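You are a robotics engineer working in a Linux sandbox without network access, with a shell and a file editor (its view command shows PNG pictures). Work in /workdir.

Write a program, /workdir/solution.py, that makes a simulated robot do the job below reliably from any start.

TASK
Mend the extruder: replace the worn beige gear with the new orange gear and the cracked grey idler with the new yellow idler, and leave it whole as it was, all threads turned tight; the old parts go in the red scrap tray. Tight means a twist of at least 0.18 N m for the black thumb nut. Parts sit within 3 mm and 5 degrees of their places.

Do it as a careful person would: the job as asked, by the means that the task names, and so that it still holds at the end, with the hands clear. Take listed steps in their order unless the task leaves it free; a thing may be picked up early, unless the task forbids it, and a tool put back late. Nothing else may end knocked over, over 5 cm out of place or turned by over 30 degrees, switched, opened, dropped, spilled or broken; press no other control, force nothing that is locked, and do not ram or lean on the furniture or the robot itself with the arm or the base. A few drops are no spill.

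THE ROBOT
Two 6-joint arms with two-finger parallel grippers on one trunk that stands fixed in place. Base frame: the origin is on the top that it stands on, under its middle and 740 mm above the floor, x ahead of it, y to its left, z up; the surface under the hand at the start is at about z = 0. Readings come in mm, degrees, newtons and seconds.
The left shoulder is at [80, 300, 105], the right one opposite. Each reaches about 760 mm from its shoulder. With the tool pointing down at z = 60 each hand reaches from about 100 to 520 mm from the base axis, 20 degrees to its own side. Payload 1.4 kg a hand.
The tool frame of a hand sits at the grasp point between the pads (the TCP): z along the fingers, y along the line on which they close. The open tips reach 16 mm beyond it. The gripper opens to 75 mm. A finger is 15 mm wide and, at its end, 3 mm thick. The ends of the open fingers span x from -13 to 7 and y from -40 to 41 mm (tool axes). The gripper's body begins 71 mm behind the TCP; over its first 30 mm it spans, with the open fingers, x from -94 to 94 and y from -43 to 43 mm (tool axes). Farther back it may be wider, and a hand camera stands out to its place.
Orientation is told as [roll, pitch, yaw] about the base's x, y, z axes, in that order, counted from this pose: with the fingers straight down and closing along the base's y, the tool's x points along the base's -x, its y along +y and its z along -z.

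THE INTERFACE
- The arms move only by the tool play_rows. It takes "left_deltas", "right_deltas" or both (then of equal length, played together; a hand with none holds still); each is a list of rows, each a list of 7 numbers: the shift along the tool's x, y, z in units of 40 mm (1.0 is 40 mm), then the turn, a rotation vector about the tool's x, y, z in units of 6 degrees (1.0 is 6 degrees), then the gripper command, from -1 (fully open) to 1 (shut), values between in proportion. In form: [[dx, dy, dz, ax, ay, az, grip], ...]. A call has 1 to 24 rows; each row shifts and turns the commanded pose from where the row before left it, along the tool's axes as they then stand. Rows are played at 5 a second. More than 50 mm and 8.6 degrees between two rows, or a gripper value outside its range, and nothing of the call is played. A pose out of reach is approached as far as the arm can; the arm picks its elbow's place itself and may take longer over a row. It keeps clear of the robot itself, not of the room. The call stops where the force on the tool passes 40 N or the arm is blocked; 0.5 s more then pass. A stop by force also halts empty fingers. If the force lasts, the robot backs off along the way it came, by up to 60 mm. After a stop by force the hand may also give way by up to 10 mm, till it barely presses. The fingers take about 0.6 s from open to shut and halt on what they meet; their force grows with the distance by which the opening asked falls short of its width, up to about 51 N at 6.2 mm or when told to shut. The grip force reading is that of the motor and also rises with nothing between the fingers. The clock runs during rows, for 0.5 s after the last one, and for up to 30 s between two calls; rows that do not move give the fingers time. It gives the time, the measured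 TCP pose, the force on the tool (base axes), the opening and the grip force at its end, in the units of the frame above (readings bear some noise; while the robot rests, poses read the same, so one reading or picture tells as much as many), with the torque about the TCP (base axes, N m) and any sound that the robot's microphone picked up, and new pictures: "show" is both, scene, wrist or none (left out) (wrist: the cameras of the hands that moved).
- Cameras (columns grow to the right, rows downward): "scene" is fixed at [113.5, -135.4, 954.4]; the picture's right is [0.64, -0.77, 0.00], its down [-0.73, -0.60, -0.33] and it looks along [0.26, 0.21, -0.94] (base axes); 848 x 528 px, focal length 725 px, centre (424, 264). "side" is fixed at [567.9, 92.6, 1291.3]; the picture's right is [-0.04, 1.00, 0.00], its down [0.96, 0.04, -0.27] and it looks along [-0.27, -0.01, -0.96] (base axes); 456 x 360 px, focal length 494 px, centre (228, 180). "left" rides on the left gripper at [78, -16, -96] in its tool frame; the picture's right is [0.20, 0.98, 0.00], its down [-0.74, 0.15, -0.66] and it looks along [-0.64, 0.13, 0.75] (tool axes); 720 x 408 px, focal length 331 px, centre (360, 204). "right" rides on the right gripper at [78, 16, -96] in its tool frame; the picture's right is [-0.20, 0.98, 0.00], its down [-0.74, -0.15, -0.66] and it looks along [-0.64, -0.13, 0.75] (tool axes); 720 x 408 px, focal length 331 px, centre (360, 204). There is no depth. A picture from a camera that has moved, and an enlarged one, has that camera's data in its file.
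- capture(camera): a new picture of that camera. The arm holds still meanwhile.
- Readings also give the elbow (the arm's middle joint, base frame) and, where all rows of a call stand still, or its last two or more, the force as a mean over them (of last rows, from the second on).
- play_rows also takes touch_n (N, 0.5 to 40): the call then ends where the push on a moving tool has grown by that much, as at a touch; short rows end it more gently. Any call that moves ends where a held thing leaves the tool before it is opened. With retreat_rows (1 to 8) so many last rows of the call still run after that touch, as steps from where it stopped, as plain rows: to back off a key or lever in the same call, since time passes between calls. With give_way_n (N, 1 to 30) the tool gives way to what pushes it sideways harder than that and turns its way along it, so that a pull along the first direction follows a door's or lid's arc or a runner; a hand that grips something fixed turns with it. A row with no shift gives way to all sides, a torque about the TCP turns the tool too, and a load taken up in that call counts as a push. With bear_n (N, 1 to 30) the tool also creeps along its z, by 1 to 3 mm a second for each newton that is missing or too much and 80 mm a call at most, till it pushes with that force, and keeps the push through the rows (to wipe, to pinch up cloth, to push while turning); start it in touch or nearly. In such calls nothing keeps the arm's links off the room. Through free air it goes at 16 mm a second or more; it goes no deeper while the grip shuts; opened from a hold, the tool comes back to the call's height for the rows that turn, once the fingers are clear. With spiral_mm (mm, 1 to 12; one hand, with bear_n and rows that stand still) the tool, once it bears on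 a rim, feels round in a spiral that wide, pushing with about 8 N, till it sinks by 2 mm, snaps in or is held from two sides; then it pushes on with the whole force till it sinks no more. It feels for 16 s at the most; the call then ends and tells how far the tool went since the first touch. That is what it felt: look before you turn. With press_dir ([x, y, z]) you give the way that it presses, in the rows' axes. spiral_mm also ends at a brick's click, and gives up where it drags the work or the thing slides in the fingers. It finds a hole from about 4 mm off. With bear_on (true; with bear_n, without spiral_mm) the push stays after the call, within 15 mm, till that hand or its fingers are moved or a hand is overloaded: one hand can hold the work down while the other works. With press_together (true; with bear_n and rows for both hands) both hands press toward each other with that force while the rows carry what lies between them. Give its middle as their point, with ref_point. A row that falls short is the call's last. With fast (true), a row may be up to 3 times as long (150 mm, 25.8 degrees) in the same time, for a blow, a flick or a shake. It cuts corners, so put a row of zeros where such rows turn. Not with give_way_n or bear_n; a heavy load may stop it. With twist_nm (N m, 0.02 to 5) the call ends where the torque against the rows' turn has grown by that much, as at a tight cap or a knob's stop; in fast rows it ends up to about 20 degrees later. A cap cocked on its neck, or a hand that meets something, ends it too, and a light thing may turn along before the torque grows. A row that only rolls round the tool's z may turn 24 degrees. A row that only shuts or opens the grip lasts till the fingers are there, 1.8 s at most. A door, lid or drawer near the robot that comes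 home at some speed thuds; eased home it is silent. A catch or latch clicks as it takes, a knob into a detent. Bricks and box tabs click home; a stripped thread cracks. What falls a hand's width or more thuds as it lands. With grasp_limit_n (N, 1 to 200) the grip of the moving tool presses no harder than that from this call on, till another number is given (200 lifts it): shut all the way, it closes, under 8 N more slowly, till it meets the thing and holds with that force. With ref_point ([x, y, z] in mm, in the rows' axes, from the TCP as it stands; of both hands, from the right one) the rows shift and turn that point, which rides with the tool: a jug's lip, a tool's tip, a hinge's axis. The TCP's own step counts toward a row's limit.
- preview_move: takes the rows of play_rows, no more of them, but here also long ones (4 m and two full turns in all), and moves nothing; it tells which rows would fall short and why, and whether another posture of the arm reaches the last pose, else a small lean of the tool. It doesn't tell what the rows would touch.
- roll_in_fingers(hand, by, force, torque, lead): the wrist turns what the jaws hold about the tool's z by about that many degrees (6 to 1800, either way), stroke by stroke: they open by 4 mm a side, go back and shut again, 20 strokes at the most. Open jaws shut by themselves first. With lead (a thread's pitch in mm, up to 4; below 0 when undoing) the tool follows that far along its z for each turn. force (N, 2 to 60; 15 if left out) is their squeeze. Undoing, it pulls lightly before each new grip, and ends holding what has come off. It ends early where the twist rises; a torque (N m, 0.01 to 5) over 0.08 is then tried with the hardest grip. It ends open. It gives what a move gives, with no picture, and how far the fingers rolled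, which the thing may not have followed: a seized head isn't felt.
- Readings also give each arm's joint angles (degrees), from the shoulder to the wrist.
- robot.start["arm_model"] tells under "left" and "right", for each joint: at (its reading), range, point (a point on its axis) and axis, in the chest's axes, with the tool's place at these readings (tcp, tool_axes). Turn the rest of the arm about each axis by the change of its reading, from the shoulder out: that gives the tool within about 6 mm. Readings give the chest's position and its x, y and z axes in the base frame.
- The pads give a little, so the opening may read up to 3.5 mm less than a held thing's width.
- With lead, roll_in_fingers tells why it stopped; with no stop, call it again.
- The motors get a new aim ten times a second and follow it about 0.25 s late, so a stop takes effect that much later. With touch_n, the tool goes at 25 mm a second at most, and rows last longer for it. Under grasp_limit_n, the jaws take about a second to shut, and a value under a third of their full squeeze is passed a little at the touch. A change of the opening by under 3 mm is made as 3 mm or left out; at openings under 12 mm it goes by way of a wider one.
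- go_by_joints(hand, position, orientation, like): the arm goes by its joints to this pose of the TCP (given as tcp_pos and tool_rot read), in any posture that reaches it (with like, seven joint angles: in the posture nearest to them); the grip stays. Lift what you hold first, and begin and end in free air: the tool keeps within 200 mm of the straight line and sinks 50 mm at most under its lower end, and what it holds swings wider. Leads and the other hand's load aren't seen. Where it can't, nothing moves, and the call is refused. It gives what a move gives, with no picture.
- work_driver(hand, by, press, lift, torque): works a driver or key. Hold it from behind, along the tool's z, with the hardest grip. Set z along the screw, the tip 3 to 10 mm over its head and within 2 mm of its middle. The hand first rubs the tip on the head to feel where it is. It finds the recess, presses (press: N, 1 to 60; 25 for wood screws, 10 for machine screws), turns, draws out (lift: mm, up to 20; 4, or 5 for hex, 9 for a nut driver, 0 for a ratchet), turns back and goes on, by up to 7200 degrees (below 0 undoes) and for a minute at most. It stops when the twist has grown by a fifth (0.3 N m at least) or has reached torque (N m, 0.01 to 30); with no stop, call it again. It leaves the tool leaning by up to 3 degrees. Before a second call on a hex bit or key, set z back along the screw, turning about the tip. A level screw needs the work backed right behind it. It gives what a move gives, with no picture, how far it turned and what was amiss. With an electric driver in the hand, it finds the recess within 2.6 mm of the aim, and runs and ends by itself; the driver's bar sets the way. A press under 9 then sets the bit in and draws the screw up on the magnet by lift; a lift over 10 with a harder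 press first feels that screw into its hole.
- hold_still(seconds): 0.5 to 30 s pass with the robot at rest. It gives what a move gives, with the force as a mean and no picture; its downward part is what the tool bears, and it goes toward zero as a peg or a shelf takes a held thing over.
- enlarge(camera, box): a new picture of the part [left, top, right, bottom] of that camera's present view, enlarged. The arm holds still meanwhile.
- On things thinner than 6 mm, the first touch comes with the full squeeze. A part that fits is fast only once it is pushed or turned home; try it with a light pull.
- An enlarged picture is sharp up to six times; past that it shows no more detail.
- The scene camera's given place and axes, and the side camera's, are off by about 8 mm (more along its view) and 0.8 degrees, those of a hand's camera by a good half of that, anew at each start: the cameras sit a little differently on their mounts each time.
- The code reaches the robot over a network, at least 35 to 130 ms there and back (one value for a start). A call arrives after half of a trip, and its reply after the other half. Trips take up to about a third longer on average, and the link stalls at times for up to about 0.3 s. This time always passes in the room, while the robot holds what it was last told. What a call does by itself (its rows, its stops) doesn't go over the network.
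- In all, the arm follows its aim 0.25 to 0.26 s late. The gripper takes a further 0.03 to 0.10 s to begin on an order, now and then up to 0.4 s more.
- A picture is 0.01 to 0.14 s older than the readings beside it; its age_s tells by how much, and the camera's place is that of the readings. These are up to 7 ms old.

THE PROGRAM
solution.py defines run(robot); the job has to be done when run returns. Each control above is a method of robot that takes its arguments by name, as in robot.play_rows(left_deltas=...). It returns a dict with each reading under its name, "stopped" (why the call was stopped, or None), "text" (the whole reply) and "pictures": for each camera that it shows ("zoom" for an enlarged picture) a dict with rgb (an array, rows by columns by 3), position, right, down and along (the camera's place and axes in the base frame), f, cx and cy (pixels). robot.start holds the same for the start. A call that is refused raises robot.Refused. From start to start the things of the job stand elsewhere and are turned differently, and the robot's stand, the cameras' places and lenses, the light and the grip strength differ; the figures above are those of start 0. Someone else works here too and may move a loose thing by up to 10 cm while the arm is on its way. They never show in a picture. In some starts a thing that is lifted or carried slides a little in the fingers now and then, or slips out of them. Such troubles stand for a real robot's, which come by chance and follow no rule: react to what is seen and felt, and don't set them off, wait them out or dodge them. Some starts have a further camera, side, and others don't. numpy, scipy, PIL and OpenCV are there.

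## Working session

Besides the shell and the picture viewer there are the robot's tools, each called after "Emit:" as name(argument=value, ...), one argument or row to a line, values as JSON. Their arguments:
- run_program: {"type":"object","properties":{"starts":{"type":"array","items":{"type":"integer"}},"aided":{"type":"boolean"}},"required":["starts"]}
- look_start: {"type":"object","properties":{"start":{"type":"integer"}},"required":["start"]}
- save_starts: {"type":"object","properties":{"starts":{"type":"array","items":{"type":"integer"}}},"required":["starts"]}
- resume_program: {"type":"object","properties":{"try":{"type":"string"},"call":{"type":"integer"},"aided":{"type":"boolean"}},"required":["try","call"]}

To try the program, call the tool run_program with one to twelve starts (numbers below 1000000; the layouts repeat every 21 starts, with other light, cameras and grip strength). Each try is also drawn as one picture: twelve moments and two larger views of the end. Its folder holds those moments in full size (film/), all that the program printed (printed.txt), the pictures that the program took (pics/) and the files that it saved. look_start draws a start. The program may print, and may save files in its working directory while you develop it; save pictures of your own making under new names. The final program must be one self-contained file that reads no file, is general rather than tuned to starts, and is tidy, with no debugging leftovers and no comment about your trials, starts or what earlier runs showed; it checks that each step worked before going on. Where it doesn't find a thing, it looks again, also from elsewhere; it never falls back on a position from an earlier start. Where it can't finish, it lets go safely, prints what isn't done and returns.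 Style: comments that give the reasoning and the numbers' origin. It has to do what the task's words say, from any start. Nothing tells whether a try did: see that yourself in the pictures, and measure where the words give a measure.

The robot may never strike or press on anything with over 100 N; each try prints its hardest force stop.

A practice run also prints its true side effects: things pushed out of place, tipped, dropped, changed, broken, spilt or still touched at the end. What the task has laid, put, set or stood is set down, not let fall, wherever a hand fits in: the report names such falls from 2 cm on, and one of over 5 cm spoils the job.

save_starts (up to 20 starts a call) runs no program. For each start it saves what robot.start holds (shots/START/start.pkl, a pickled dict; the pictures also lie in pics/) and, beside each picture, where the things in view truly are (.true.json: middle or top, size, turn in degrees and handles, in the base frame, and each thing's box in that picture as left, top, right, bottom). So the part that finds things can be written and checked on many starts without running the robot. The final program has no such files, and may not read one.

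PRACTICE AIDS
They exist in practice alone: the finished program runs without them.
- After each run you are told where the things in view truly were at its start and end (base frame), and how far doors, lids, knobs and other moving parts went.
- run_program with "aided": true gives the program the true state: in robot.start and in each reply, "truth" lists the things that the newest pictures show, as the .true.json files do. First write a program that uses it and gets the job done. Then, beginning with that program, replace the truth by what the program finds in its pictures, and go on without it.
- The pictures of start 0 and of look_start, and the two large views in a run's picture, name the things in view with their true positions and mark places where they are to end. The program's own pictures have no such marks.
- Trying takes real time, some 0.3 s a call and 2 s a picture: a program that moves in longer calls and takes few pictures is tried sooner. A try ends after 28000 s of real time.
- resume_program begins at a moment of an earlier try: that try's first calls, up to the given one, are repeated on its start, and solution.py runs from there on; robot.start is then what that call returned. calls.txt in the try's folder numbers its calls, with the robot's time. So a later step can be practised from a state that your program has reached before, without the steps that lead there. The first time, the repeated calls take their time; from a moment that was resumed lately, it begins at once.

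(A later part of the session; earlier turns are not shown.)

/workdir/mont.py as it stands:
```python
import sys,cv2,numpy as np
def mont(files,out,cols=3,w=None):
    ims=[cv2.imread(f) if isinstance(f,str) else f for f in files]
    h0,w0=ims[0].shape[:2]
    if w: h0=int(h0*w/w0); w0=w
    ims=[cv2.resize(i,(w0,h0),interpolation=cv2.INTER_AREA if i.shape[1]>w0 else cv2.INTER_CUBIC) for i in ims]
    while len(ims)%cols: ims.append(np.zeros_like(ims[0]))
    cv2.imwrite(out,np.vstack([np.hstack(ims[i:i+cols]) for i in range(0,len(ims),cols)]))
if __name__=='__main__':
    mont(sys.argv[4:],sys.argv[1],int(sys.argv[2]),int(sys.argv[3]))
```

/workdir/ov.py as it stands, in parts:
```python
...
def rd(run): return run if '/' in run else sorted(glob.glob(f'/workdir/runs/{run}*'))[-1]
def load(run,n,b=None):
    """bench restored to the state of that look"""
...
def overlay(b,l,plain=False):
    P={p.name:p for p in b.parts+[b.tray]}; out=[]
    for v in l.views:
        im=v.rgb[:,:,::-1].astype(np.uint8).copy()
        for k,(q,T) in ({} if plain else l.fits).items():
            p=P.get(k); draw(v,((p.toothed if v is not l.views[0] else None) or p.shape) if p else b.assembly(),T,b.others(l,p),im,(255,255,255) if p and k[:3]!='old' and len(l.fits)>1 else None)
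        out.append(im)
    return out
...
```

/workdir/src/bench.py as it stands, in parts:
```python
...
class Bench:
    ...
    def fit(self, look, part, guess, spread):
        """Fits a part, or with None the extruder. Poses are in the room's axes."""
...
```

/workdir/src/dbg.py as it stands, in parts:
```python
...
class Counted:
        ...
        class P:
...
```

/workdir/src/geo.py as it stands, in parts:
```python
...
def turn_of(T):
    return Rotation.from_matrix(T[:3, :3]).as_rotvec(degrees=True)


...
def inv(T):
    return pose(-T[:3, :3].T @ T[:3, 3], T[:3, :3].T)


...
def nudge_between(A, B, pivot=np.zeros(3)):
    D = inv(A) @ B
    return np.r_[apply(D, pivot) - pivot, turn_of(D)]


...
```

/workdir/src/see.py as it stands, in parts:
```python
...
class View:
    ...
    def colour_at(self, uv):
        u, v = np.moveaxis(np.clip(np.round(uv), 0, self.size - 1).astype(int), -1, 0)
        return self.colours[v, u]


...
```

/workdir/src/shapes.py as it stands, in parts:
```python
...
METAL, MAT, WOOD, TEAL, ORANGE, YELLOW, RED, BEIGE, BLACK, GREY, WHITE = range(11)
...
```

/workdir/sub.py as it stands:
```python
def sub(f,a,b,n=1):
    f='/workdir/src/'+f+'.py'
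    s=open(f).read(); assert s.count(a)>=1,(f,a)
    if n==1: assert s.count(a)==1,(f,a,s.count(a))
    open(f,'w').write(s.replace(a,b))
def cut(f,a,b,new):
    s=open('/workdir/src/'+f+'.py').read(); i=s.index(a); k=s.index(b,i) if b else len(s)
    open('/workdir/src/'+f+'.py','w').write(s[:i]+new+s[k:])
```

Emit:
run_program(
  starts=[14,16,18,10],
)

```text
start 14: the program ran to its end; ended at 866 s after 538 calls; force stops 0; side effects: none; picture: runs/028_start14/film.png
truly, at the start (base frame, mm): orange gear middle [162.0, 228.0, 12.0], turned 31.0 degrees; yellow idler middle [330.0, 397.0, 6.0], turned -84.0 degrees; extruder cover middle [280.0, 120.0, 84.0], turned -90.0 degrees; black thumb nut middle [280.0, 130.0, 94.0], turned -90.0 degrees; worn beige gear middle [280.0, 130.0, 67.0], turned -90.0 degrees; cracked grey idler middle [280.0, 155.0, 73.0], turned -90.0 degrees; red scrap tray top [295.0, -28.0, 4.0], turned -90.0 degrees; fan bridge middle [425.0, -330.0, 23.0], turned -90.0 degrees; bridge rest middle [425.0, -330.0, 6.0], turned -90.0 degrees; spares board middle [295.0, 280.0, 11.0], turned -90.0 degrees; stepper driver middle [340.0, -178.0, 18.0], turned -90.0 degrees; controller leaflet middle [579.0, -330.0, 133.0], turned -90.0 degrees; stepper driver middle [290.0, -178.0, 18.0], turned -90.0 degrees; stepper driver middle [340.0, -126.0, 18.0], turned -90.0 degrees; driver holder middle [290.0, -152.0, 6.0], turned -90.0 degrees; extruder leaflet middle [578.0, 157.0, 133.0], turned -91.0 degrees
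truly, at the end (base frame, mm): orange gear middle [280.0, 130.0, 67.0], turned -80.0 degrees; yellow idler middle [280.0, 155.0, 73.0], turned -90.0 degrees; extruder cover middle [280.0, 120.0, 84.0], turned -90.0 degrees; black thumb nut middle [280.0, 130.0, 95.0], turned -123.0 degrees; worn beige gear middle [246.0, -30.0, 16.0], turned -5.0 degrees; cracked grey idler middle [316.0, -21.0, 10.0], turned -90.0 degrees; red scrap tray top [295.0, -28.0, 4.0], turned -90.0 degrees; fan bridge middle [425.0, -330.0, 23.0], turned -90.0 degrees; bridge rest middle [425.0, -330.0, 6.0], turned -90.0 degrees; stepper driver middle [340.0, -178.0, 18.0], turned -90.0 degrees; controller leaflet middle [579.0, -330.0, 133.0], turned -90.0 degrees; stepper driver middle [290.0, -178.0, 18.0], turned -90.0 degrees; stepper driver middle [340.0, -126.0, 18.0], turned -90.0 degrees; driver holder middle [290.0, -152.0, 6.0], turned -90.0 degrees; motor pinion middle [280.0, 95.0, 60.0], turned to 0.0 degrees (shut 0.0, open 360.0); stepper driver middle [290.0, -126.0, 18.0], turned -90.0 degrees
truly, parts that move: motor pinion turns from 0 (shut) to 360 (open) degrees: 0 at the start, 0 to 0 on the way, 0 at the end
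Trouble: the new idler is not where it was
Done.

start 16: the program ran to its end; ended at 1156 s after 784 calls; force stops 0; side effects: none; picture: runs/028_start16/film.png
truly, at the start (base frame, mm): orange gear middle [145.0, 188.0, 12.0], turned -65.0 degrees; yellow idler middle [110.0, 80.0, 6.0], turned 106.0 degrees; extruder cover middle [230.0, 70.0, 84.0], turned -90.0 degrees; black thumb nut middle [230.0, 80.0, 94.0], turned -90.0 degrees; worn beige gear middle [230.0, 80.0, 67.0], turned -90.0 degrees; cracked grey idler middle [230.0, 105.0, 73.0], turned -90.0 degrees; red scrap tray top [245.0, -78.0, 4.0], turned -90.0 degrees; fan bridge middle [375.0, -380.0, 23.0], turned -90.0 degrees; bridge rest middle [375.0, -380.0, 6.0], turned -90.0 degrees; controller leaflet middle [529.0, -380.0, 133.0], turned -90.0 degrees; stepper driver middle [290.0, -228.0, 18.0], turned -90.0 degrees; spares board middle [259.0, 241.0, 11.0], turned -87.0 degrees; stepper driver middle [290.0, -176.0, 18.0], turned -90.0 degrees; stepper driver middle [240.0, -228.0, 18.0], turned -90.0 degrees; extruder leaflet middle [542.0, 151.0, 133.0], turned -83.0 degrees; driver holder middle [240.0, -202.0, 6.0], turned -90.0 degrees
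truly, at the end (base frame, mm): orange gear middle [230.0, 80.0, 67.0], turned -165.0 degrees; yellow idler middle [230.0, 105.0, 73.0], turned -90.0 degrees; extruder cover middle [230.0, 70.0, 84.0], turned -90.0 degrees; black thumb nut middle [230.0, 80.0, 95.0], turned 96.0 degrees; worn beige gear middle [197.0, -79.0, 16.0], turned -5.0 degrees; cracked grey idler middle [268.0, -76.0, 10.0], turned -88.0 degrees; red scrap tray top [245.0, -78.0, 4.0], turned -90.0 degrees; fan bridge middle [375.0, -380.0, 23.0], turned -90.0 degrees; bridge rest middle [375.0, -380.0, 6.0], turned -90.0 degrees; controller leaflet middle [529.0, -380.0, 133.0], turned -90.0 degrees; stepper driver middle [290.0, -228.0, 18.0], turned -90.0 degrees; stepper driver middle [290.0, -176.0, 18.0], turned -90.0 degrees; stepper driver middle [240.0, -228.0, 18.0], turned -90.0 degrees; driver holder middle [240.0, -202.0, 6.0], turned -90.0 degrees; stepper driver middle [240.0, -176.0, 18.0], turned -90.0 degrees; motor pinion middle [230.0, 45.0, 60.0], turned to 0.0 degrees (shut 0.0, open 360.0)
truly, parts that move: motor pinion turns from 0 (shut) to 360 (open) degrees: 0 at the start, 0 to 0 on the way, 0 at the end
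Done.

start 18: the program ran to its end; ended at 824 s after 507 calls; force stops 0; side effects: none; picture: runs/028_start18/film.png
truly, at the start (base frame, mm): orange gear middle [248.0, 175.0, 17.0], turned 91.0 degrees; yellow idler middle [254.0, 285.0, 14.0], turned 42.0 degrees; extruder cover middle [230.0, 70.0, 84.0], turned -90.0 degrees; black thumb nut middle [230.0, 80.0, 94.0], turned -90.0 degrees; worn beige gear middle [230.0, 80.0, 67.0], turned -90.0 degrees; cracked grey idler middle [230.0, 105.0, 73.0], turned -90.0 degrees; red scrap tray top [245.0, -78.0, 4.0], turned -90.0 degrees; fan bridge middle [375.0, -380.0, 23.0], turned -90.0 degrees; bridge rest middle [375.0, -380.0, 6.0], turned -90.0 degrees; controller leaflet middle [529.0, -380.0, 133.0], turned -90.0 degrees; stepper driver middle [290.0, -228.0, 18.0], turned -90.0 degrees; spares board middle [281.0, 278.0, 11.0], turned -55.0 degrees; stepper driver middle [290.0, -176.0, 18.0], turned -90.0 degrees; stepper driver middle [240.0, -228.0, 18.0], turned -90.0 degrees; driver holder middle [240.0, -202.0, 6.0], turned -90.0 degrees; stepper driver middle [240.0, -176.0, 18.0], turned -90.0 degrees
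truly, at the end (base frame, mm): orange gear middle [230.0, 80.0, 67.0], turned -69.0 degrees; yellow idler middle [230.0, 105.0, 73.0], turned -90.0 degrees; extruder cover middle [230.0, 70.0, 84.0], turned -89.0 degrees; black thumb nut middle [230.0, 80.0, 94.0], turned 162.0 degrees; worn beige gear middle [201.0, -86.0, 16.0], turned 175.0 degrees; cracked grey idler middle [265.0, -69.0, 10.0], turned -89.0 degrees; red scrap tray top [241.0, -78.0, 4.0], turned -90.0 degrees; fan bridge middle [375.0, -380.0, 23.0], turned -90.0 degrees; bridge rest middle [375.0, -380.0, 6.0], turned -90.0 degrees; controller leaflet middle [529.0, -380.0, 133.0], turned -90.0 degrees; stepper driver middle [290.0, -228.0, 18.0], turned -90.0 degrees; stepper driver middle [290.0, -176.0, 18.0], turned -90.0 degrees; stepper driver middle [240.0, -228.0, 18.0], turned -90.0 degrees; motor pinion middle [230.0, 45.0, 60.0], turned to 0.0 degrees (shut 0.0, open 360.0); driver holder middle [240.0, -202.0, 6.0], turned -90.0 degrees; stepper driver middle [240.0, -176.0, 18.0], turned -90.0 degrees
truly, parts that move: motor pinion turns from 0 (shut) to 360 (open) degrees: 0 at the start, 0 to 0 on the way, 0 at the end
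Done.

start 10: the program ran to its end; ended at 842 s after 502 calls; force stops 0; side effects: none; picture: runs/028_start10/film.png
truly, at the start (base frame, mm): orange gear middle [148.0, 130.0, 12.0], turned -5.0 degrees; yellow idler middle [420.0, 172.0, 6.0], turned 68.0 degrees; extruder cover middle [280.0, 120.0, 84.0], turned -90.0 degrees; black thumb nut middle [280.0, 130.0, 94.0], turned -90.0 degrees; worn beige gear middle [280.0, 130.0, 67.0], turned -90.0 degrees; cracked grey idler middle [280.0, 155.0, 73.0], turned -90.0 degrees; red scrap tray top [295.0, -28.0, 4.0], turned -90.0 degrees; fan bridge middle [425.0, -330.0, 23.0], turned -90.0 degrees; bridge rest middle [425.0, -330.0, 6.0], turned -90.0 degrees; stepper driver middle [340.0, -178.0, 18.0], turned -90.0 degrees; controller leaflet middle [579.0, -330.0, 133.0], turned -90.0 degrees; stepper driver middle [290.0, -178.0, 18.0], turned -90.0 degrees; stepper driver middle [340.0, -126.0, 18.0], turned -90.0 degrees; extruder leaflet middle [596.0, 214.0, 133.0], turned -85.0 degrees; spares board middle [226.0, 247.0, 11.0], turned -63.0 degrees; driver holder middle [290.0, -152.0, 6.0], turned -90.0 degrees
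truly, at the end (base frame, mm): orange gear middle [280.0, 130.0, 67.0], turned -38.0 degrees; yellow idler middle [280.0, 155.0, 73.0], turned -90.0 degrees; extruder cover middle [281.0, 120.0, 84.0], turned -89.0 degrees; black thumb nut middle [280.0, 130.0, 95.0], turned -122.0 degrees; worn beige gear middle [254.0, -29.0, 16.0], turned -94.0 degrees; cracked grey idler middle [320.0, -37.0, 10.0], turned -90.0 degrees; red scrap tray top [295.0, -28.0, 4.0], turned -90.0 degrees; fan bridge middle [425.0, -330.0, 23.0], turned -90.0 degrees; bridge rest middle [425.0, -330.0, 6.0], turned -90.0 degrees; stepper driver middle [340.0, -178.0, 18.0], turned -90.0 degrees; controller leaflet middle [579.0, -330.0, 133.0], turned -90.0 degrees; stepper driver middle [290.0, -178.0, 18.0], turned -90.0 degrees; stepper driver middle [340.0, -126.0, 18.0], turned -90.0 degrees; driver holder middle [290.0, -152.0, 6.0], turned -90.0 degrees; motor pinion middle [280.0, 95.0, 60.0], turned to 0.0 degrees (shut 0.0, open 360.0); stepper driver middle [290.0, -126.0, 18.0], turned -90.0 degrees
truly, parts that move: motor pinion turns from 0 (shut) to 360 (open) degrees: 0 at the start, 0 to 0 on the way, 0 at the end
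Done.
```

```bash
cd /workdir; grep -E "CHECKPOINT|aside|TROUBLE|sight|down on" runs/028_start16/log.txt | cut -c1-200; echo; grep -E "CHECKPOINT|aside|TROUBLE" runs/028_start10/log.txt | cut -c1-200
```

```text
sight None 0.76 [230.2   82.81  -3.36] [-2.57  1.57]
sight scrap tray 0.73 [250.98 -83.91   5.86] [0.95 4.57]
sight new gear 0.68 [145.96 186.71  -8.47] [-9.91  3.82]
sight new idler 0.67 [113.29  69.45  -5.04] [-165.24    7.03]
CHECKPOINT call 36 t 57.80 stack ['old gear', 'old idler', 'cover', 'thumb nut'] held None real 46.62
CHECKPOINT call 125 t 243.40 stack ['old gear', 'old idler', 'cover'] held thumb nut real 226.75
aside thumb nut 2.47 [350. 145.   0.] 0.34 tilt 0.00 tool 0.15 10338
CHECKPOINT call 137 t 265.20 stack ['old gear', 'old idler', 'cover'] held None real 249.10
CHECKPOINT call 152 t 287.60 stack ['old gear', 'old idler'] held cover real 267.02
aside cover 4.51 [334.95  65.     0.  ] 0.29 tilt 0.00 tool 0.47 2831
CHECKPOINT call 163 t 303.90 stack ['old gear', 'old idler'] held None real 282.50
CHECKPOINT call 179 t 327.80 stack ['old gear'] held old idler real 302.66
down on scrap tray 0.89 [247.26 -78.39   5.55] [0.52 0.82]
CHECKPOINT call 199 t 349.60 stack ['old gear'] held None real 325.50
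CHECKPOINT call 215 t 374.70 stack [] held old gear real 345.70
down on scrap tray 0.80 [247.36 -78.16   4.84] [0.52 0.61]
CHECKPOINT call 237 t 398.10 stack [] held None real 367.42
down on new gear 0.68 [149.93 187.72  -5.16] [-6.88  4.  ]
CHECKPOINT call 269 t 435.80 stack [] held new gear real 397.57
CHECKPOINT call 291 t 467.50 stack ['new gear'] held None real 438.41
down on new idler 0.82 [115.09  70.98   1.72] [-164.04    9.41]
CHECKPOINT call 320 t 507.70 stack ['new gear'] held new idler real 469.18
aside new idler 5.57 [ 54.32 127.52   0.  ] -119.85 tilt 0.00 tool 1.79 4389
CHECKPOINT call 356 t 528.60 stack ['new gear'] held None real 501.06
down on new idler 0.86 [ 54.68 128.97   2.77] [-120.02    2.47]
CHECKPOINT call 385 t 558.40 stack ['new gear'] held new idler real 525.75
aside new idler 7.54 [337.5  170.69   0.  ] -149.85 tilt 0.00 tool 9.47 4038
CHECKPOINT call 428 t 583.90 stack ['new gear'] held None real 563.53
down on new idler 0.70 [337.03 168.67  -2.87] [-150.37    2.45]
CHECKPOINT call 453 t 619.00 stack ['new gear'] held new idler real 589.80
aside new idler 6.73 [364.99 314.98   0.  ] 0.15 tilt 0.00 tool 1.14 4416
CHECKPOINT call 482 t 645.50 stack ['new gear'] held None real 624.99
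down on new idler 0.87 [360.21 315.48  -3.33] [-0.27  2.69]
CHECKPOINT call 507 t 682.60 stack ['new gear'] held new idler real 650.95
CHECKPOINT call 583 t 804.60 stack ['new gear', 'new idler'] held None real 789.55
down on cover 0.87 [335.18  68.26  -1.05] [0.82 2.6 ]
CHECKPOINT call 608 t 837.20 stack ['new gear', 'new idler'] held cover real 815.98
CHECKPOINT call 648 t 903.20 stack ['new gear', 'new idler', 'cover'] held None real 897.04
down on thumb nut 0.88 [347.14 147.11  -4.07] [-1.69  4.42]
CHECKPOINT call 676 t 935.90 stack ['new gear', 'new idler', 'cover'] held thumb nut real 922.31
CHECKPOINT call 690 t 954.40 stack ['new gear', 'new idler', 'cover', 'thumb nut'] held None real 946.49
CHECKPOINT call 781 t 1151.50 stack ['new gear', 'new idler', 'cover', 'thumb nut'] held None real 1130.48

CHECKPOINT call 36 t 56.90 stack ['old gear', 'old idler', 'cover', 'thumb nut'] held None real 44.15
CHECKPOINT call 116 t 218.40 stack ['old gear', 'old idler', 'cover'] held thumb nut real 208.73
aside thumb nut 1.76 [140.  40.   0.] -0.74 tilt 0.00 tool 1.50 15844
CHECKPOINT call 128 t 240.10 stack ['old gear', 'old idler', 'cover'] held None real 231.82
CHECKPOINT call 144 t 262.90 stack ['old gear', 'old idler'] held cover real 249.47
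aside cover 2.69 [365.14 305.     0.  ] -0.79 tilt 0.00 tool 0.79 6397
CHECKPOINT call 155 t 280.30 stack ['old gear', 'old idler'] held None real 266.56
CHECKPOINT call 170 t 303.70 stack ['old gear'] held old idler real 285.66
CHECKPOINT call 188 t 325.90 stack ['old gear'] held None real 310.00
CHECKPOINT call 203 t 350.70 stack [] held old gear real 329.34
CHECKPOINT call 221 t 371.40 stack [] held None real 347.58
CHECKPOINT call 246 t 404.40 stack [] held new gear real 370.79
CHECKPOINT call 268 t 433.80 stack ['new gear'] held None real 400.17
CHECKPOINT call 295 t 475.00 stack ['new gear'] held new idler real 429.30
CHECKPOINT call 319 t 514.80 stack ['new gear', 'new idler'] held None real 475.61
CHECKPOINT call 347 t 552.80 stack ['new gear', 'new idler'] held cover real 506.20
CHECKPOINT call 363 t 575.00 stack ['new gear', 'new idler', 'cover'] held None real 536.03
CHECKPOINT call 388 t 606.90 stack ['new gear', 'new idler', 'cover'] held thumb nut real 562.50
CHECKPOINT call 403 t 628.30 stack ['new gear', 'new idler', 'cover', 'thumb nut'] held None real 588.66
CHECKPOINT call 499 t 837.50 stack ['new gear', 'new idler', 'cover', 'thumb nut'] held None real 801.27
```

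View /workdir/runs/028_start16/film.png

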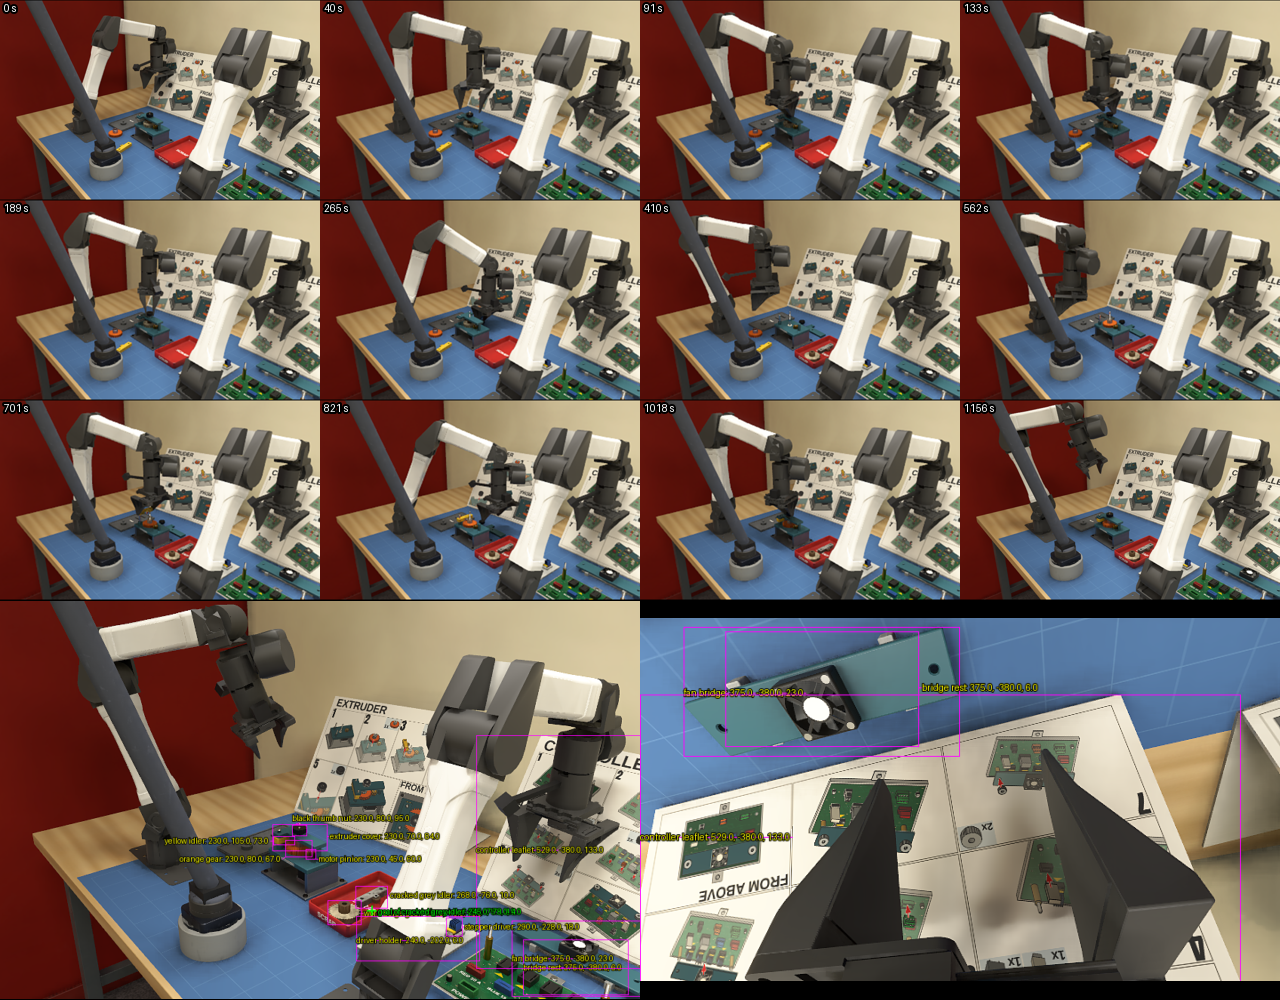

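```bash
cd /workdir && awk '/CHECKPOINT call 291/,/CHECKPOINT call 583/' runs/028_start16/log.txt | grep -E "in hand|push|width|CHECK|aside|grasp miss|seated|preview" | cut -c1-190 | awk '!/preview/ || (c++<6)'
```

```text
CHECKPOINT call 291 t 467.50 stack ['new gear'] held None real 438.41
  grasp miss 0.01 [-0.17 -0.59 -0.01 -0.15  0.14  0.18]
  width 65.20
  in hand new idler 0.63 [ 0.31 -0.14 19.3 ] [ -1.7   -2.23 179.95]
CHECKPOINT call 320 t 507.70 stack ['new gear'] held new idler real 469.18
  preview [ 60.27 118.11  19.29] [ 104.06  -23.73  142.43   60.62   89.82 -108.86] left hand would fall short: row 9, 10, 11, 12, 13, 14, 15, 16, 17, 18, 19 (row 9: the arm would meet the ro
  preview [ 45.27 118.11  19.29] [ 109.18  -22.58  141.77   60.19   89.96 -103.74] left hand would fall short: row 8, 9, 10, 11, 12, 13, 14, 15, 16, 17, 18, 19 (row 8: the arm would meet the
  preview [ 30.27 118.11  19.29] [114.   -21.11 140.89  59.65  90.1  -98.92] left hand would fall short: row 6, 7, 8, 9, 10, 11, 12, 13, 14, 15, 16, 17, 18, 19 (row 6: the arm would meet the
  preview [ 15.27 118.11  19.29] [118.49 -19.38 139.81  59.06  90.21 -94.44] left hand would fall short: row 5, 6, 7, 8, 9, 10, 11, 12, 13, 14, 15, 16, 17, 18, 19 (row 5: the arm would meet 
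  preview [ 75.27 118.11  19.29] [  98.7   -24.54  142.88   60.94   89.66 -114.22] left hand would fall short: row 10, 11, 12, 13, 14, 15, 16, 17, 18, 19 (row 10: the arm would meet the robo
  preview [-14.73 103.11  19.29] [123.9  -12.37 134.89  57.01  90.34 -89.02] left hand would fall short: row 5, 6, 7, 8, 9, 10, 11, 12, 13, 14, 15, 16, 17, 18, 19 (row 5: the arm would meet 
aside new idler 5.57 [ 54.32 127.52   0.  ] -119.85 tilt 0.00 tool 1.79 4389
CHECKPOINT call 356 t 528.60 stack ['new gear'] held None real 501.06
  grasp miss -0.24 [ 0.82  0.68  0.24  0.12 -0.06  0.24]
  width 65.20
  in hand new idler 0.76 [-2.68  0.2  19.87] [-14.76  -1.38 179.01]
CHECKPOINT call 385 t 558.40 stack ['new gear'] held new idler real 525.75
aside new idler 7.54 [337.5  170.69   0.  ] -149.85 tilt 0.00 tool 9.47 4038
CHECKPOINT call 428 t 583.90 stack ['new gear'] held None real 563.53
  grasp miss 0.27 [ 0.01  0.29 -0.27  0.05 -0.23 -0.  ]
  width 65.20
  in hand new idler 0.63 [-0.08 -0.04 19.9 ] [  -0.3     1.76 -179.85]
CHECKPOINT call 453 t 619.00 stack ['new gear'] held new idler real 589.80
aside new idler 6.73 [364.99 314.98   0.  ] 0.15 tilt 0.00 tool 1.14 4416
CHECKPOINT call 482 t 645.50 stack ['new gear'] held None real 624.99
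  grasp miss 1.73 [-2.48 -0.12  0.47 -0.15 -0.01  0.01]
  width 65.20
  in hand new idler 0.54 [ 0.56  0.21 20.25] [ 1.1  -0.46  0.32]
CHECKPOINT call 507 t 682.60 stack ['new gear'] held new idler real 650.95
  in hand new idler 0.56 [ 2.02 -0.14 18.35] [ 1.39 -0.2   0.63]
  in hand new idler 0.55 [ 0.86  0.03 19.73] [ 1.98 -1.29  0.85]
  in hand new idler 0.56 [ 3.29 -0.72 16.78] [3.2  0.59 1.82]
  in hand new idler 0.56 [ 2.36 -0.19 17.92] [2.81 0.02 1.37]
  push 23 23.76 [  0.09   0.72 -23.75  -0.62  -0.16   0.07] [3.2, -1.1, 3.5]
  push 15 19.89 [  0.19   0.68 -19.88  -1.32  -0.22   0.36] [0.1, -1.2, 4.5]
  push 7 16.69 [  0.59   1.07 -16.67  -1.32  -0.22   0.36] [1.5, -4.1, 12.5]
  in hand new idler 0.55 [ 2.05 -0.02 18.32] [ 2.43 -0.3   1.27]
  push 23 23.62 [  0.29   0.87 -23.6   -0.66  -0.28   0.01] [0.3, 0.5, 3.5]
  push 15 18.14 [  0.53   1.71 -18.09  -1.27  -0.12   0.31] [0.2, -0.8, 3.6]
  push 7 15.34 [  0.32   1.42 -15.3   -1.27  -0.13   0.51] [0.5, -2.5, 10.0]
  push -1 14.86 [  0.23   1.2  -14.83  -1.35  -0.44   0.6 ] [3.6, -4.1, 16.3]
  in hand new idler 0.56 [ 2.49 -0.24 17.76] [2.68 0.19 1.36]
  in hand new idler 0.55 [ 1.79  0.12 18.67] [ 1.59 -0.24  0.64]
  push 23 23.51 [  0.18   0.38 -23.51  -1.13  -0.28  -0.71] [0.3, 1.2, 3.0]
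  push 15 22.63 [  0.46   1.17 -22.61  -1.74  -0.02  -0.41] [0.6, -3.2, 9.7]
  push 7 14.84 [  0.25   0.65 -14.83  -1.83  -0.23  -0.22] [0.4, 0.0, 7.7]
  push -1 13.54 [  0.04   0.42 -13.54  -1.83  -0.24  -0.12] [2.1, -2.6, 14.7]
  in hand new idler 0.56 [ 1.46  0.17 19.06] [ 1.23 -0.22  0.54]
  push 23 24.54 [  0.12   1.   -24.53  -0.73   0.1   -0.35] [1.1, 0.7, 2.8]
  push 15 16.03 [ -0.8    0.62 -16.02  -0.73   0.1   -0.35] [1.0, -0.6, 3.0]
  push 7 8.14 [-0.61  0.35 -8.13 -0.83 -0.01 -0.25] [0.8, 0.2, 2.2]
  push -1 1.02 [-0.62  0.5  -1.01 -0.64  0.2  -0.25] [0.7, -0.2, 3.1]
  push -9 0.12 [-0.82  0.49 -0.11 -0.74  0.2  -0.25] [2.0, -2.6, 12.0]
  seated new idler [-0.06 -0.15 -0.14 -0.55 -0.08  0.28]
CHECKPOINT call 583 t 804.60 stack ['new gear', 'new idler'] held None real 789.55
```

```bash
cd /workdir && awk '/CHECKPOINT call 507/,/CHECKPOINT call 583/' runs/028_start16/log.txt | grep -E "LOOK|fit" | cut -c1-150 | head -14; for r in 028_start10 028_start14 028_start18 027_start16 027_start10; do echo $r; grep "in hand new idler" runs/$r/log.txt | cut -c1-100| head -3; done
```

```text
LOOK 48 t 692.40 tcp [234.86 110.22 118.39]
  fit 48 new idler q 0.56 n 404 match 0.61 area 8843 [-0.39  1.41  1.88  0.26  0.29 -0.3 ]
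  fit 48 extruder q 0.72 n 687 match 0.66 area 13319 [-0.49 -0.45 -0.2  -0.35  0.14 -0.09]
LOOK 49 t 703.40 tcp [233.03 107.66 118.58]
  fit 49 new idler q 0.54 n 404 match 0.59 area 8909 [ 0.1  -0.04 -0.01  0.3   0.54 -0.21]
  fit 49 new idler q 0.55 n 404 match 0.62 area 8591 [ 0.26 -1.03 -1.29 -1.09  0.59 -0.24]
  fit 49 extruder q 0.72 n 699 match 0.71 area 13474 [-0.26 -0.47  0.03 -0.3   0.12 -0.07]
LOOK 50 t 716.90 tcp [234.42 108.97 116.63]
  fit 50 new idler q 0.53 n 412 match 0.62 area 8809 [-0.04  0.98  1.24  0.81  0.33 -0.37]
  fit 50 new idler q 0.56 n 406 match 0.60 area 9138 [-0.83  2.14  2.81  1.88  1.24 -0.92]
  fit 50 extruder q 0.70 n 659 match 0.69 area 13413 [-0.39 -0.38  0.15 -0.34  0.13 -0.05]
LOOK 51 t 720.00 tcp [233.3  106.76 115.07]
  fit 51 new idler q 0.56 n 406 match 0.64 area 8918 [ 0.61 -0.86 -1.05 -0.57 -0.39  0.43]
  fit 51 extruder q 0.70 n 681 match 0.67 area 14183 [-0.18 -0.7   0.2  -0.28  0.11  0.  ]
028_start10
  in hand new idler 0.72 [-0.65 -0.12 20.28] [-0.39 -0.87  0.5 ]
  in hand new idler 0.55 [-1.16  0.2  20.96] [-0.56 -0.65  0.42]
  in hand new idler 0.55 [-1.22  0.16 21.  ] [-0.77 -1.02  0.19]
028_start14
  in hand new idler 0.60 [-1.86  0.14 19.8 ] [ 0.44 -0.58  0.53]
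  in hand new idler 0.63 [-0.26 -0.08 17.95] [ 0.85 -0.58  0.78]
  in hand new idler 0.62 [-0.16 -0.12 17.84] [ 1.06 -0.29  0.92]
028_start18
  in hand new idler 0.72 [-2.14  0.26 20.32] [-2.01 -1.54  1.84]
  in hand new idler 0.57 [-2.41  0.46 20.87] [-2.13 -1.42  1.83]
  in hand new idler 0.56 [-2.54  0.43 20.96] [-1.97 -2.07  1.9 ]
027_start16
027_start10
  in hand new idler 0.75 [-0.22 -0.13 20.95] [0.05 1.78 0.49]
  in hand new idler 0.56 [-1.57  0.13 22.62] [-0.44 -1.36  0.22]
  in hand new idler 0.58 [-0.92 -0.07 21.86] [-0.87 -1.19 -0.08]
```

```bash
cd /workdir && cat ov.py | head -50; python3 ov.py 028_start16 48 50 -z
```

```text
from dev import *
import bench as B, arm as A
from bench import *
from mont import mont
for m in (A,B): m.say=lambda *a:None; m.shown=lambda *a:None
class R: pass
def mk():
    r=R(); r.start=pickle.load(open('/workdir/shots/0/start.pkl','rb')); return Bench(r,Arm(r))
def rd(run): return run if '/' in run else sorted(glob.glob(f'/workdir/runs/{run}*'))[-1]
def load(run,n,b=None):
    """bench restored to the state of that look"""
    d=pickle.load(open(f'{rd(run)}/look{n:03d}.pkl','rb')); b=b or mk()
    V=[View(dict(rgb=rgb,f=f,cx=c[0]+.5,cy=c[1]+.5),mat) for rgb,f,c,mat in d['views']]
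    l=Look(V[0],d['q'],d['opening']); l.views=V; l.cam=d['camera']; b.camera=lambda look:look.cam
    P={p.name:p for p in b.parts}; b.mount=d['mount']; b.extruder=d['extruder']; b.stack=[P[k] for k in d['stack']]
    b.held=P.get(d['held']); b.in_hand=d['in_hand']; b.arm.error=d['error']
    for k,v in d['poses'].items(): P[k].pose=v
    f=f'{rd(run)}/fits{n:03d}.pkl'; l.fits=pickle.load(open(f,'rb')) if os.path.exists(f) else {}
    return b,l
def overlay(b,l,plain=False):
    P={p.name:p for p in b.parts+[b.tray]}; out=[]
    for v in l.views:
        im=v.rgb[:,:,::-1].astype(np.uint8).copy()
        for k,(q,T) in ({} if plain else l.fits).items():
            p=P.get(k); draw(v,((p.toothed if v is not l.views[0] else None) or p.shape) if p else b.assembly(),T,b.others(l,p),im,(255,255,255) if p and k[:3]!='old' and len(l.fits)>1 else None)
        out.append(im)
    return out
if __name__=='__main__':
    ims=[]; run=sys.argv[1]; opt=[a for a in sys.argv[2:] if a[0]=='-']
    for a in sys.argv[2:]:
        if a[0]=='-': continue
        if 'start' in a: run=a; continue
        o=overlay(*load(run,int(a)),'-p' in opt); ims+=o[-1:] if '-z' in opt else o[:1] if '-w' in opt else o
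    mont(ims,'/workdir/v/m1.png',2 if len(ims)<5 else 3,720 if len(ims)<5 else 600)
```

View /workdir/v/m1.png

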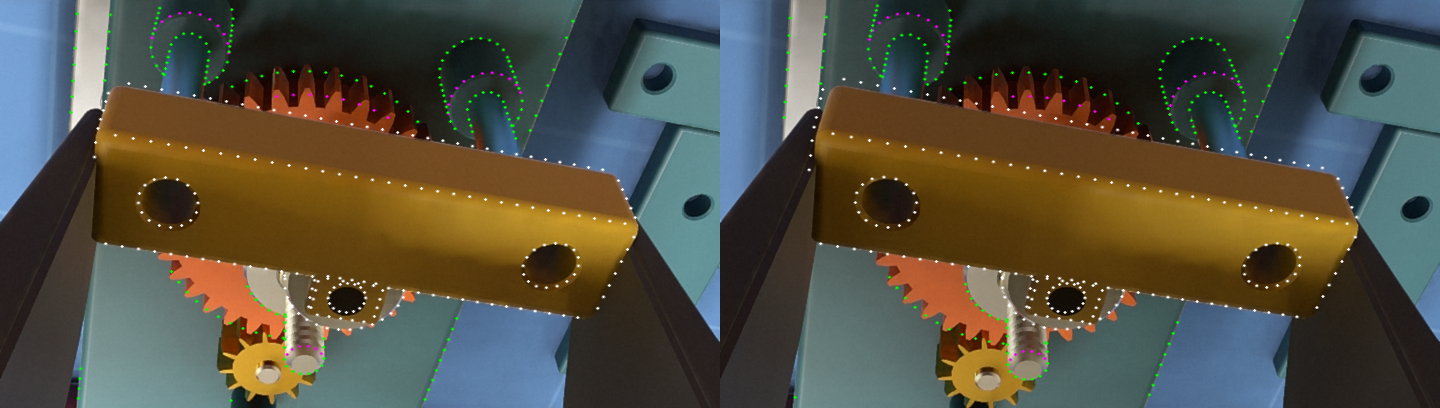

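```bash
cd /workdir && cat > t4.py <<'EOF'
"""scatter of in-hand fits between consecutive looks"""
import sys,re
from ov import *
import see
def seqs(run):
    out=[]; cur=[]
    for l in open(f'{rd(run)}/log.txt'):
        if l.startswith('LOOK'): n=int(l.split()[1])
        if l.startswith('  in hand'):
            name=' '.join(l.split()[2:4]) if l.split()[2] in('new','old','thumb') else 'cover'
            cur.append((name,n))
        if l.startswith(('CHECKPOINT','  push')) and cur:
            if len(cur)>1: out.append(cur)
            cur=[]
    return out
def one(run):
    res=[]
    for s in seqs(run):
        name=s[0][0]; P=[];Q=[]
        b,l=load(run,s[0][1]); h0=b.in_hand
        for _,n in s[:4]:
            b,l=load(run,n); part=b.held
            across=np.abs(h0[1,:3]); spread=np.r_[4-3.2*across,1.2+5*across]; spread[5]*=0.001 if part.is_round else 1
            tool=l.cam@inv(b.mount)
            f=b.fit(l,part,tool@h0,spread); P.append(nudge_between(h0,inv(tool)@f.pose)); Q.append(f.quality)
        res.append((name,np.mean(Q),np.std(P,axis=0,ddof=1)))
    return res
if __name__=='__main__':
    from multiprocessing import Pool
    runs=[f'027_start{k}' for k in (8,9,10,11,12,13,15,17,19)]+[f'028_start{k}' for k in (10,14,16,18)]
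    R=sum(Pool(2).map(one,runs),[])
    for name in sorted({r[0] for r in R}):
        r=[x for x in R if x[0]==name]
        print(name,len(r),'q',np.round(np.percentile([x[1] for x in r],[0,50]),2),'rms',np.round(np.sqrt(np.mean([x[2]**2 for x in r],axis=0)),2))
EOF
time python3 t4.py; python3 cls.py 028_start16 48 >/dev/null 2>&1; cat cls.py
```

```text
cover 6 q [0.59 0.73] rms [0.06 0.08 0.12 0.12 0.11 0.09]
new gear 9 q [0.42 0.64] rms [0.08 0.23 0.32 0.79 0.11 0.16]
new idler 10 q [0.55 0.57] rms [0.11 0.39 0.45 0.34 0.27 0.2 ]
thumb nut 4 q [0.9  0.91] rms [0.01 0.03 0.03 0.06 0.06 0.  ]
from ov import *
PAL=np.array([(128,128,128),(200,80,0),(60,140,200),(160,160,0),(0,120,255),(0,255,255),(0,0,255),(170,220,240),(0,0,0),(128,128,128),(255,255,255),(110,30,30),(255,0,255)],np.uint8)
ims=[]
for a in sys.argv[1:]:
    if 'start' in a: run=a; continue
    b,l=load(run,int(a)); v=l.views[0]
    ims+=[v.rgb[:,:,::-1].astype(np.uint8),PAL[v.colours]]
mont(ims,'/workdir/v/m1.png',2,720)
real	0m8.276s
user	0m11.255s
sys	0m0.933s
```

```bash
cd /workdir && python3 - <<'EOF'
from ov import *
PAL=np.array([(128,128,128),(200,80,0),(60,140,200),(160,160,0),(0,120,255),(0,255,255),(0,0,255),(170,220,240),(0,0,0),(128,128,128),(255,255,255),(110,30,30),(255,0,255)],np.uint8)
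from t4 import seqs
ims=[]
for run in ['028_start16','028_start10','028_start14','027_start13']:
    s=[x for x in seqs(run) if x[0][0]=='new idler'][-1]
    b,l=load(run,s[-1][1]); v=l.views[-1]
    ims+=[overlay(b,l)[-1],PAL[v.colours]]
mont(ims,'/workdir/v/m1.png',2,600)
EOF
```

```text
(no output)
```

View /workdir/v/m1.png

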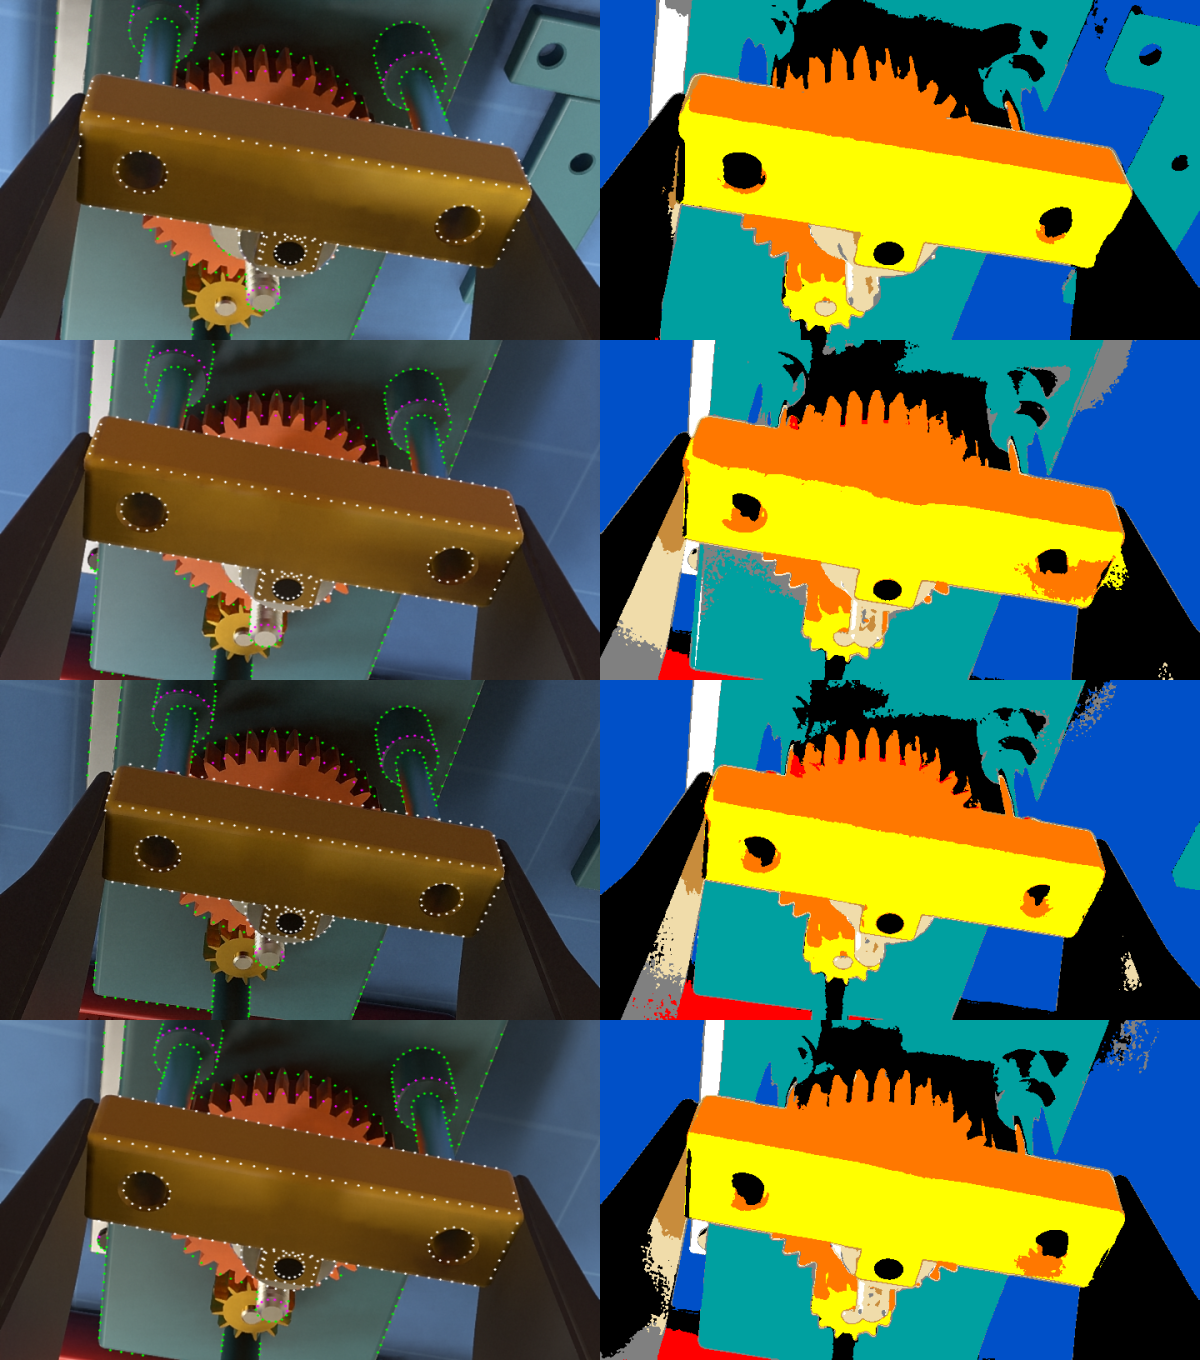

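```bash
cd /workdir && python3 - <<'EOF'
from sub import sub
sub('see',"""    own = (view.colour_at(across) == colour[:, None]) * 0.5
    inside, outside = own[:, :-6] + own[:, 1:-5], own[:, 5:-1] + own[:, 6:]
""","""    shown, colour_2d = view.colour_at(across), colour[:, None]
    own = (shown == colour_2d) * 0.5
    akin = own + ((shown == ORANGE) & (colour_2d == YELLOW)) * 0.5   # the idler's side mirrors the gear
    inside, outside = akin[:, :-6] + akin[:, 1:-5], own[:, 5:-1] + own[:, 6:]
""")
EOF
python3 t4.py; grep -H "in hand new gear" runs/02[78]*/log.txt | awk '$6<0.56' | cut -c1-120
```

```text
cover 6 q [0.59 0.73] rms [0.06 0.08 0.12 0.12 0.11 0.09]
new gear 9 q [0.42 0.64] rms [0.08 0.23 0.32 0.79 0.11 0.16]
new idler 10 q [0.7  0.75] rms [0.1  0.26 0.33 0.89 0.22 0.17]
thumb nut 4 q [0.9  0.91] rms [0.01 0.03 0.03 0.06 0.06 0.  ]
runs/028_start14/log.txt:  in hand new gear 0.44 [ 0.38 -0.33 34.4 ] [-0.88  6.62  0.99]
runs/028_start14/log.txt:  in hand new gear 0.42 [-2.37  0.52 36.65] [-3.88  2.19  2.32]
```

```bash
cd /workdir && cat > t5.py <<'EOF'
from t4 import *
runs=[f'027_start{k}' for k in (8,9,10,11,12,13,15,17,19)]+[f'028_start{k}' for k in (10,14,16,18)]
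for run in runs:
  for s in seqs(run):
    if s[0][0]!=sys.argv[1]: continue
    b,l=load(run,s[0][1]); h0=b.in_hand; o=[]
    for _,n in s[:4]:
        b,l=load(run,n); part=b.held
        across=np.abs(h0[1,:3]); spread=np.r_[4-3.2*across,1.2+5*across]; spread[5]*=0.001 if part.is_round else 1
        tool=l.cam@inv(b.mount)
        f=b.fit(l,part,tool@h0,spread); H=inv(tool)@f.pose
        o.append(f'{n}: q{f.quality:.2f} x{H[0,3]:.1f} z{H[2,3]:.1f} p{turn_of(H@part.grasps[0][0])[1]:.1f} r{turn_of(H@part.grasps[0][0])[0]:.1f}')
    print(run,' | '.join(o))
EOF
python3 t5.py "new idler"; python3 t5.py "new gear"; grep -B3 "in hand new gear" runs/028_start14/log.txt | grep LOOK
```

```text
027_start10 70: q0.76 x-1.7 z22.7 p-1.6 r-0.6 | 71: q0.74 x-1.8 z22.8 p-2.1 r-0.1
027_start11 31: q0.70 x-3.4 z23.2 p-3.3 r0.4 | 32: q0.76 x-3.1 z23.2 p0.4 r0.6 | 33: q0.74 x-3.2 z23.3 p-0.0 r0.7
027_start12 35: q0.79 x-0.4 z19.9 p1.4 r-0.6 | 36: q0.78 x-0.8 z20.3 p0.9 r-0.1
027_start13 35: q0.76 x-3.2 z20.6 p-1.8 r-0.9 | 36: q0.76 x-3.2 z20.7 p-1.7 r-1.0
027_start17 36: q0.77 x-0.5 z20.9 p-1.2 r0.3 | 37: q0.76 x-0.6 z21.0 p-1.4 r0.3
028_start10 34: q0.76 x-1.1 z20.9 p-0.8 r-0.5 | 35: q0.76 x-1.3 z21.1 p-1.3 r-0.6
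028_start14 38: q0.76 x-0.6 z18.1 p1.1 r0.1 | 39: q0.78 x-1.7 z19.5 p-1.4 r0.3
028_start16 48: q0.72 x1.1 z19.5 p-0.9 r0.8 | 49: q0.67 x0.9 z19.6 p-1.6 r0.1 | 50: q0.70 x1.1 z19.4 p-1.0 r0.9 | 51: q0.72 x0.9 z19.7 p-0.8 r0.5
028_start16 53: q0.71 x1.1 z19.4 p-0.8 r1.0 | 54: q0.73 x1.0 z19.5 p-0.7 r0.8
028_start18 34: q0.73 x-2.8 z21.3 p-1.7 r-2.9 | 35: q0.76 x-3.0 z21.4 p-2.0 r-3.2
027_start8 31: q0.62 x0.2 z28.3 p-0.3 r0.2 | 32: q0.60 x0.2 z28.3 p-0.3 r0.2
027_start9 28: q0.65 x-1.2 z29.7 p0.2 r0.2 | 29: q0.64 x-1.1 z29.6 p0.2 r0.2
027_start10 64: q0.65 x0.5 z28.8 p-0.8 r0.0 | 65: q0.64 x0.5 z28.8 p-0.9 r0.0
027_start12 29: q0.64 x0.0 z29.8 p0.7 r0.2 | 30: q0.63 x0.1 z29.7 p0.8 r0.2
027_start13 29: q0.65 x-0.3 z28.7 p0.5 r0.2 | 30: q0.65 x-0.3 z28.7 p0.5 r0.1
027_start19 30: q0.64 x-1.2 z29.0 p0.4 r-0.3 | 31: q0.65 x-1.2 z29.0 p0.5 r-0.2
028_start10 28: q0.65 x-0.8 z28.6 p-0.0 r-0.0 | 29: q0.64 x-0.7 z28.5 p0.0 r-0.0
028_start14 29: q0.40 x-0.3 z35.1 p4.7 r-2.3 | 30: q0.43 x0.5 z33.6 p8.9 r-1.8 | 31: q0.42 x0.8 z33.1 p8.7 r-2.3
028_start16 29: q0.61 x-1.0 z28.5 p0.4 r0.5 | 30: q0.61 x-1.1 z28.5 p0.3 r0.5
LOOK 28 t 406.30 tcp [150.16 227.57 156.19]
LOOK 29 t 414.40 tcp [272.69 132.31 141.96]
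LOOK 30 t 427.90 tcp [274.2  131.67 144.7 ]
LOOK 31 t 438.60 tcp [271.02 130.93 146.64]
```

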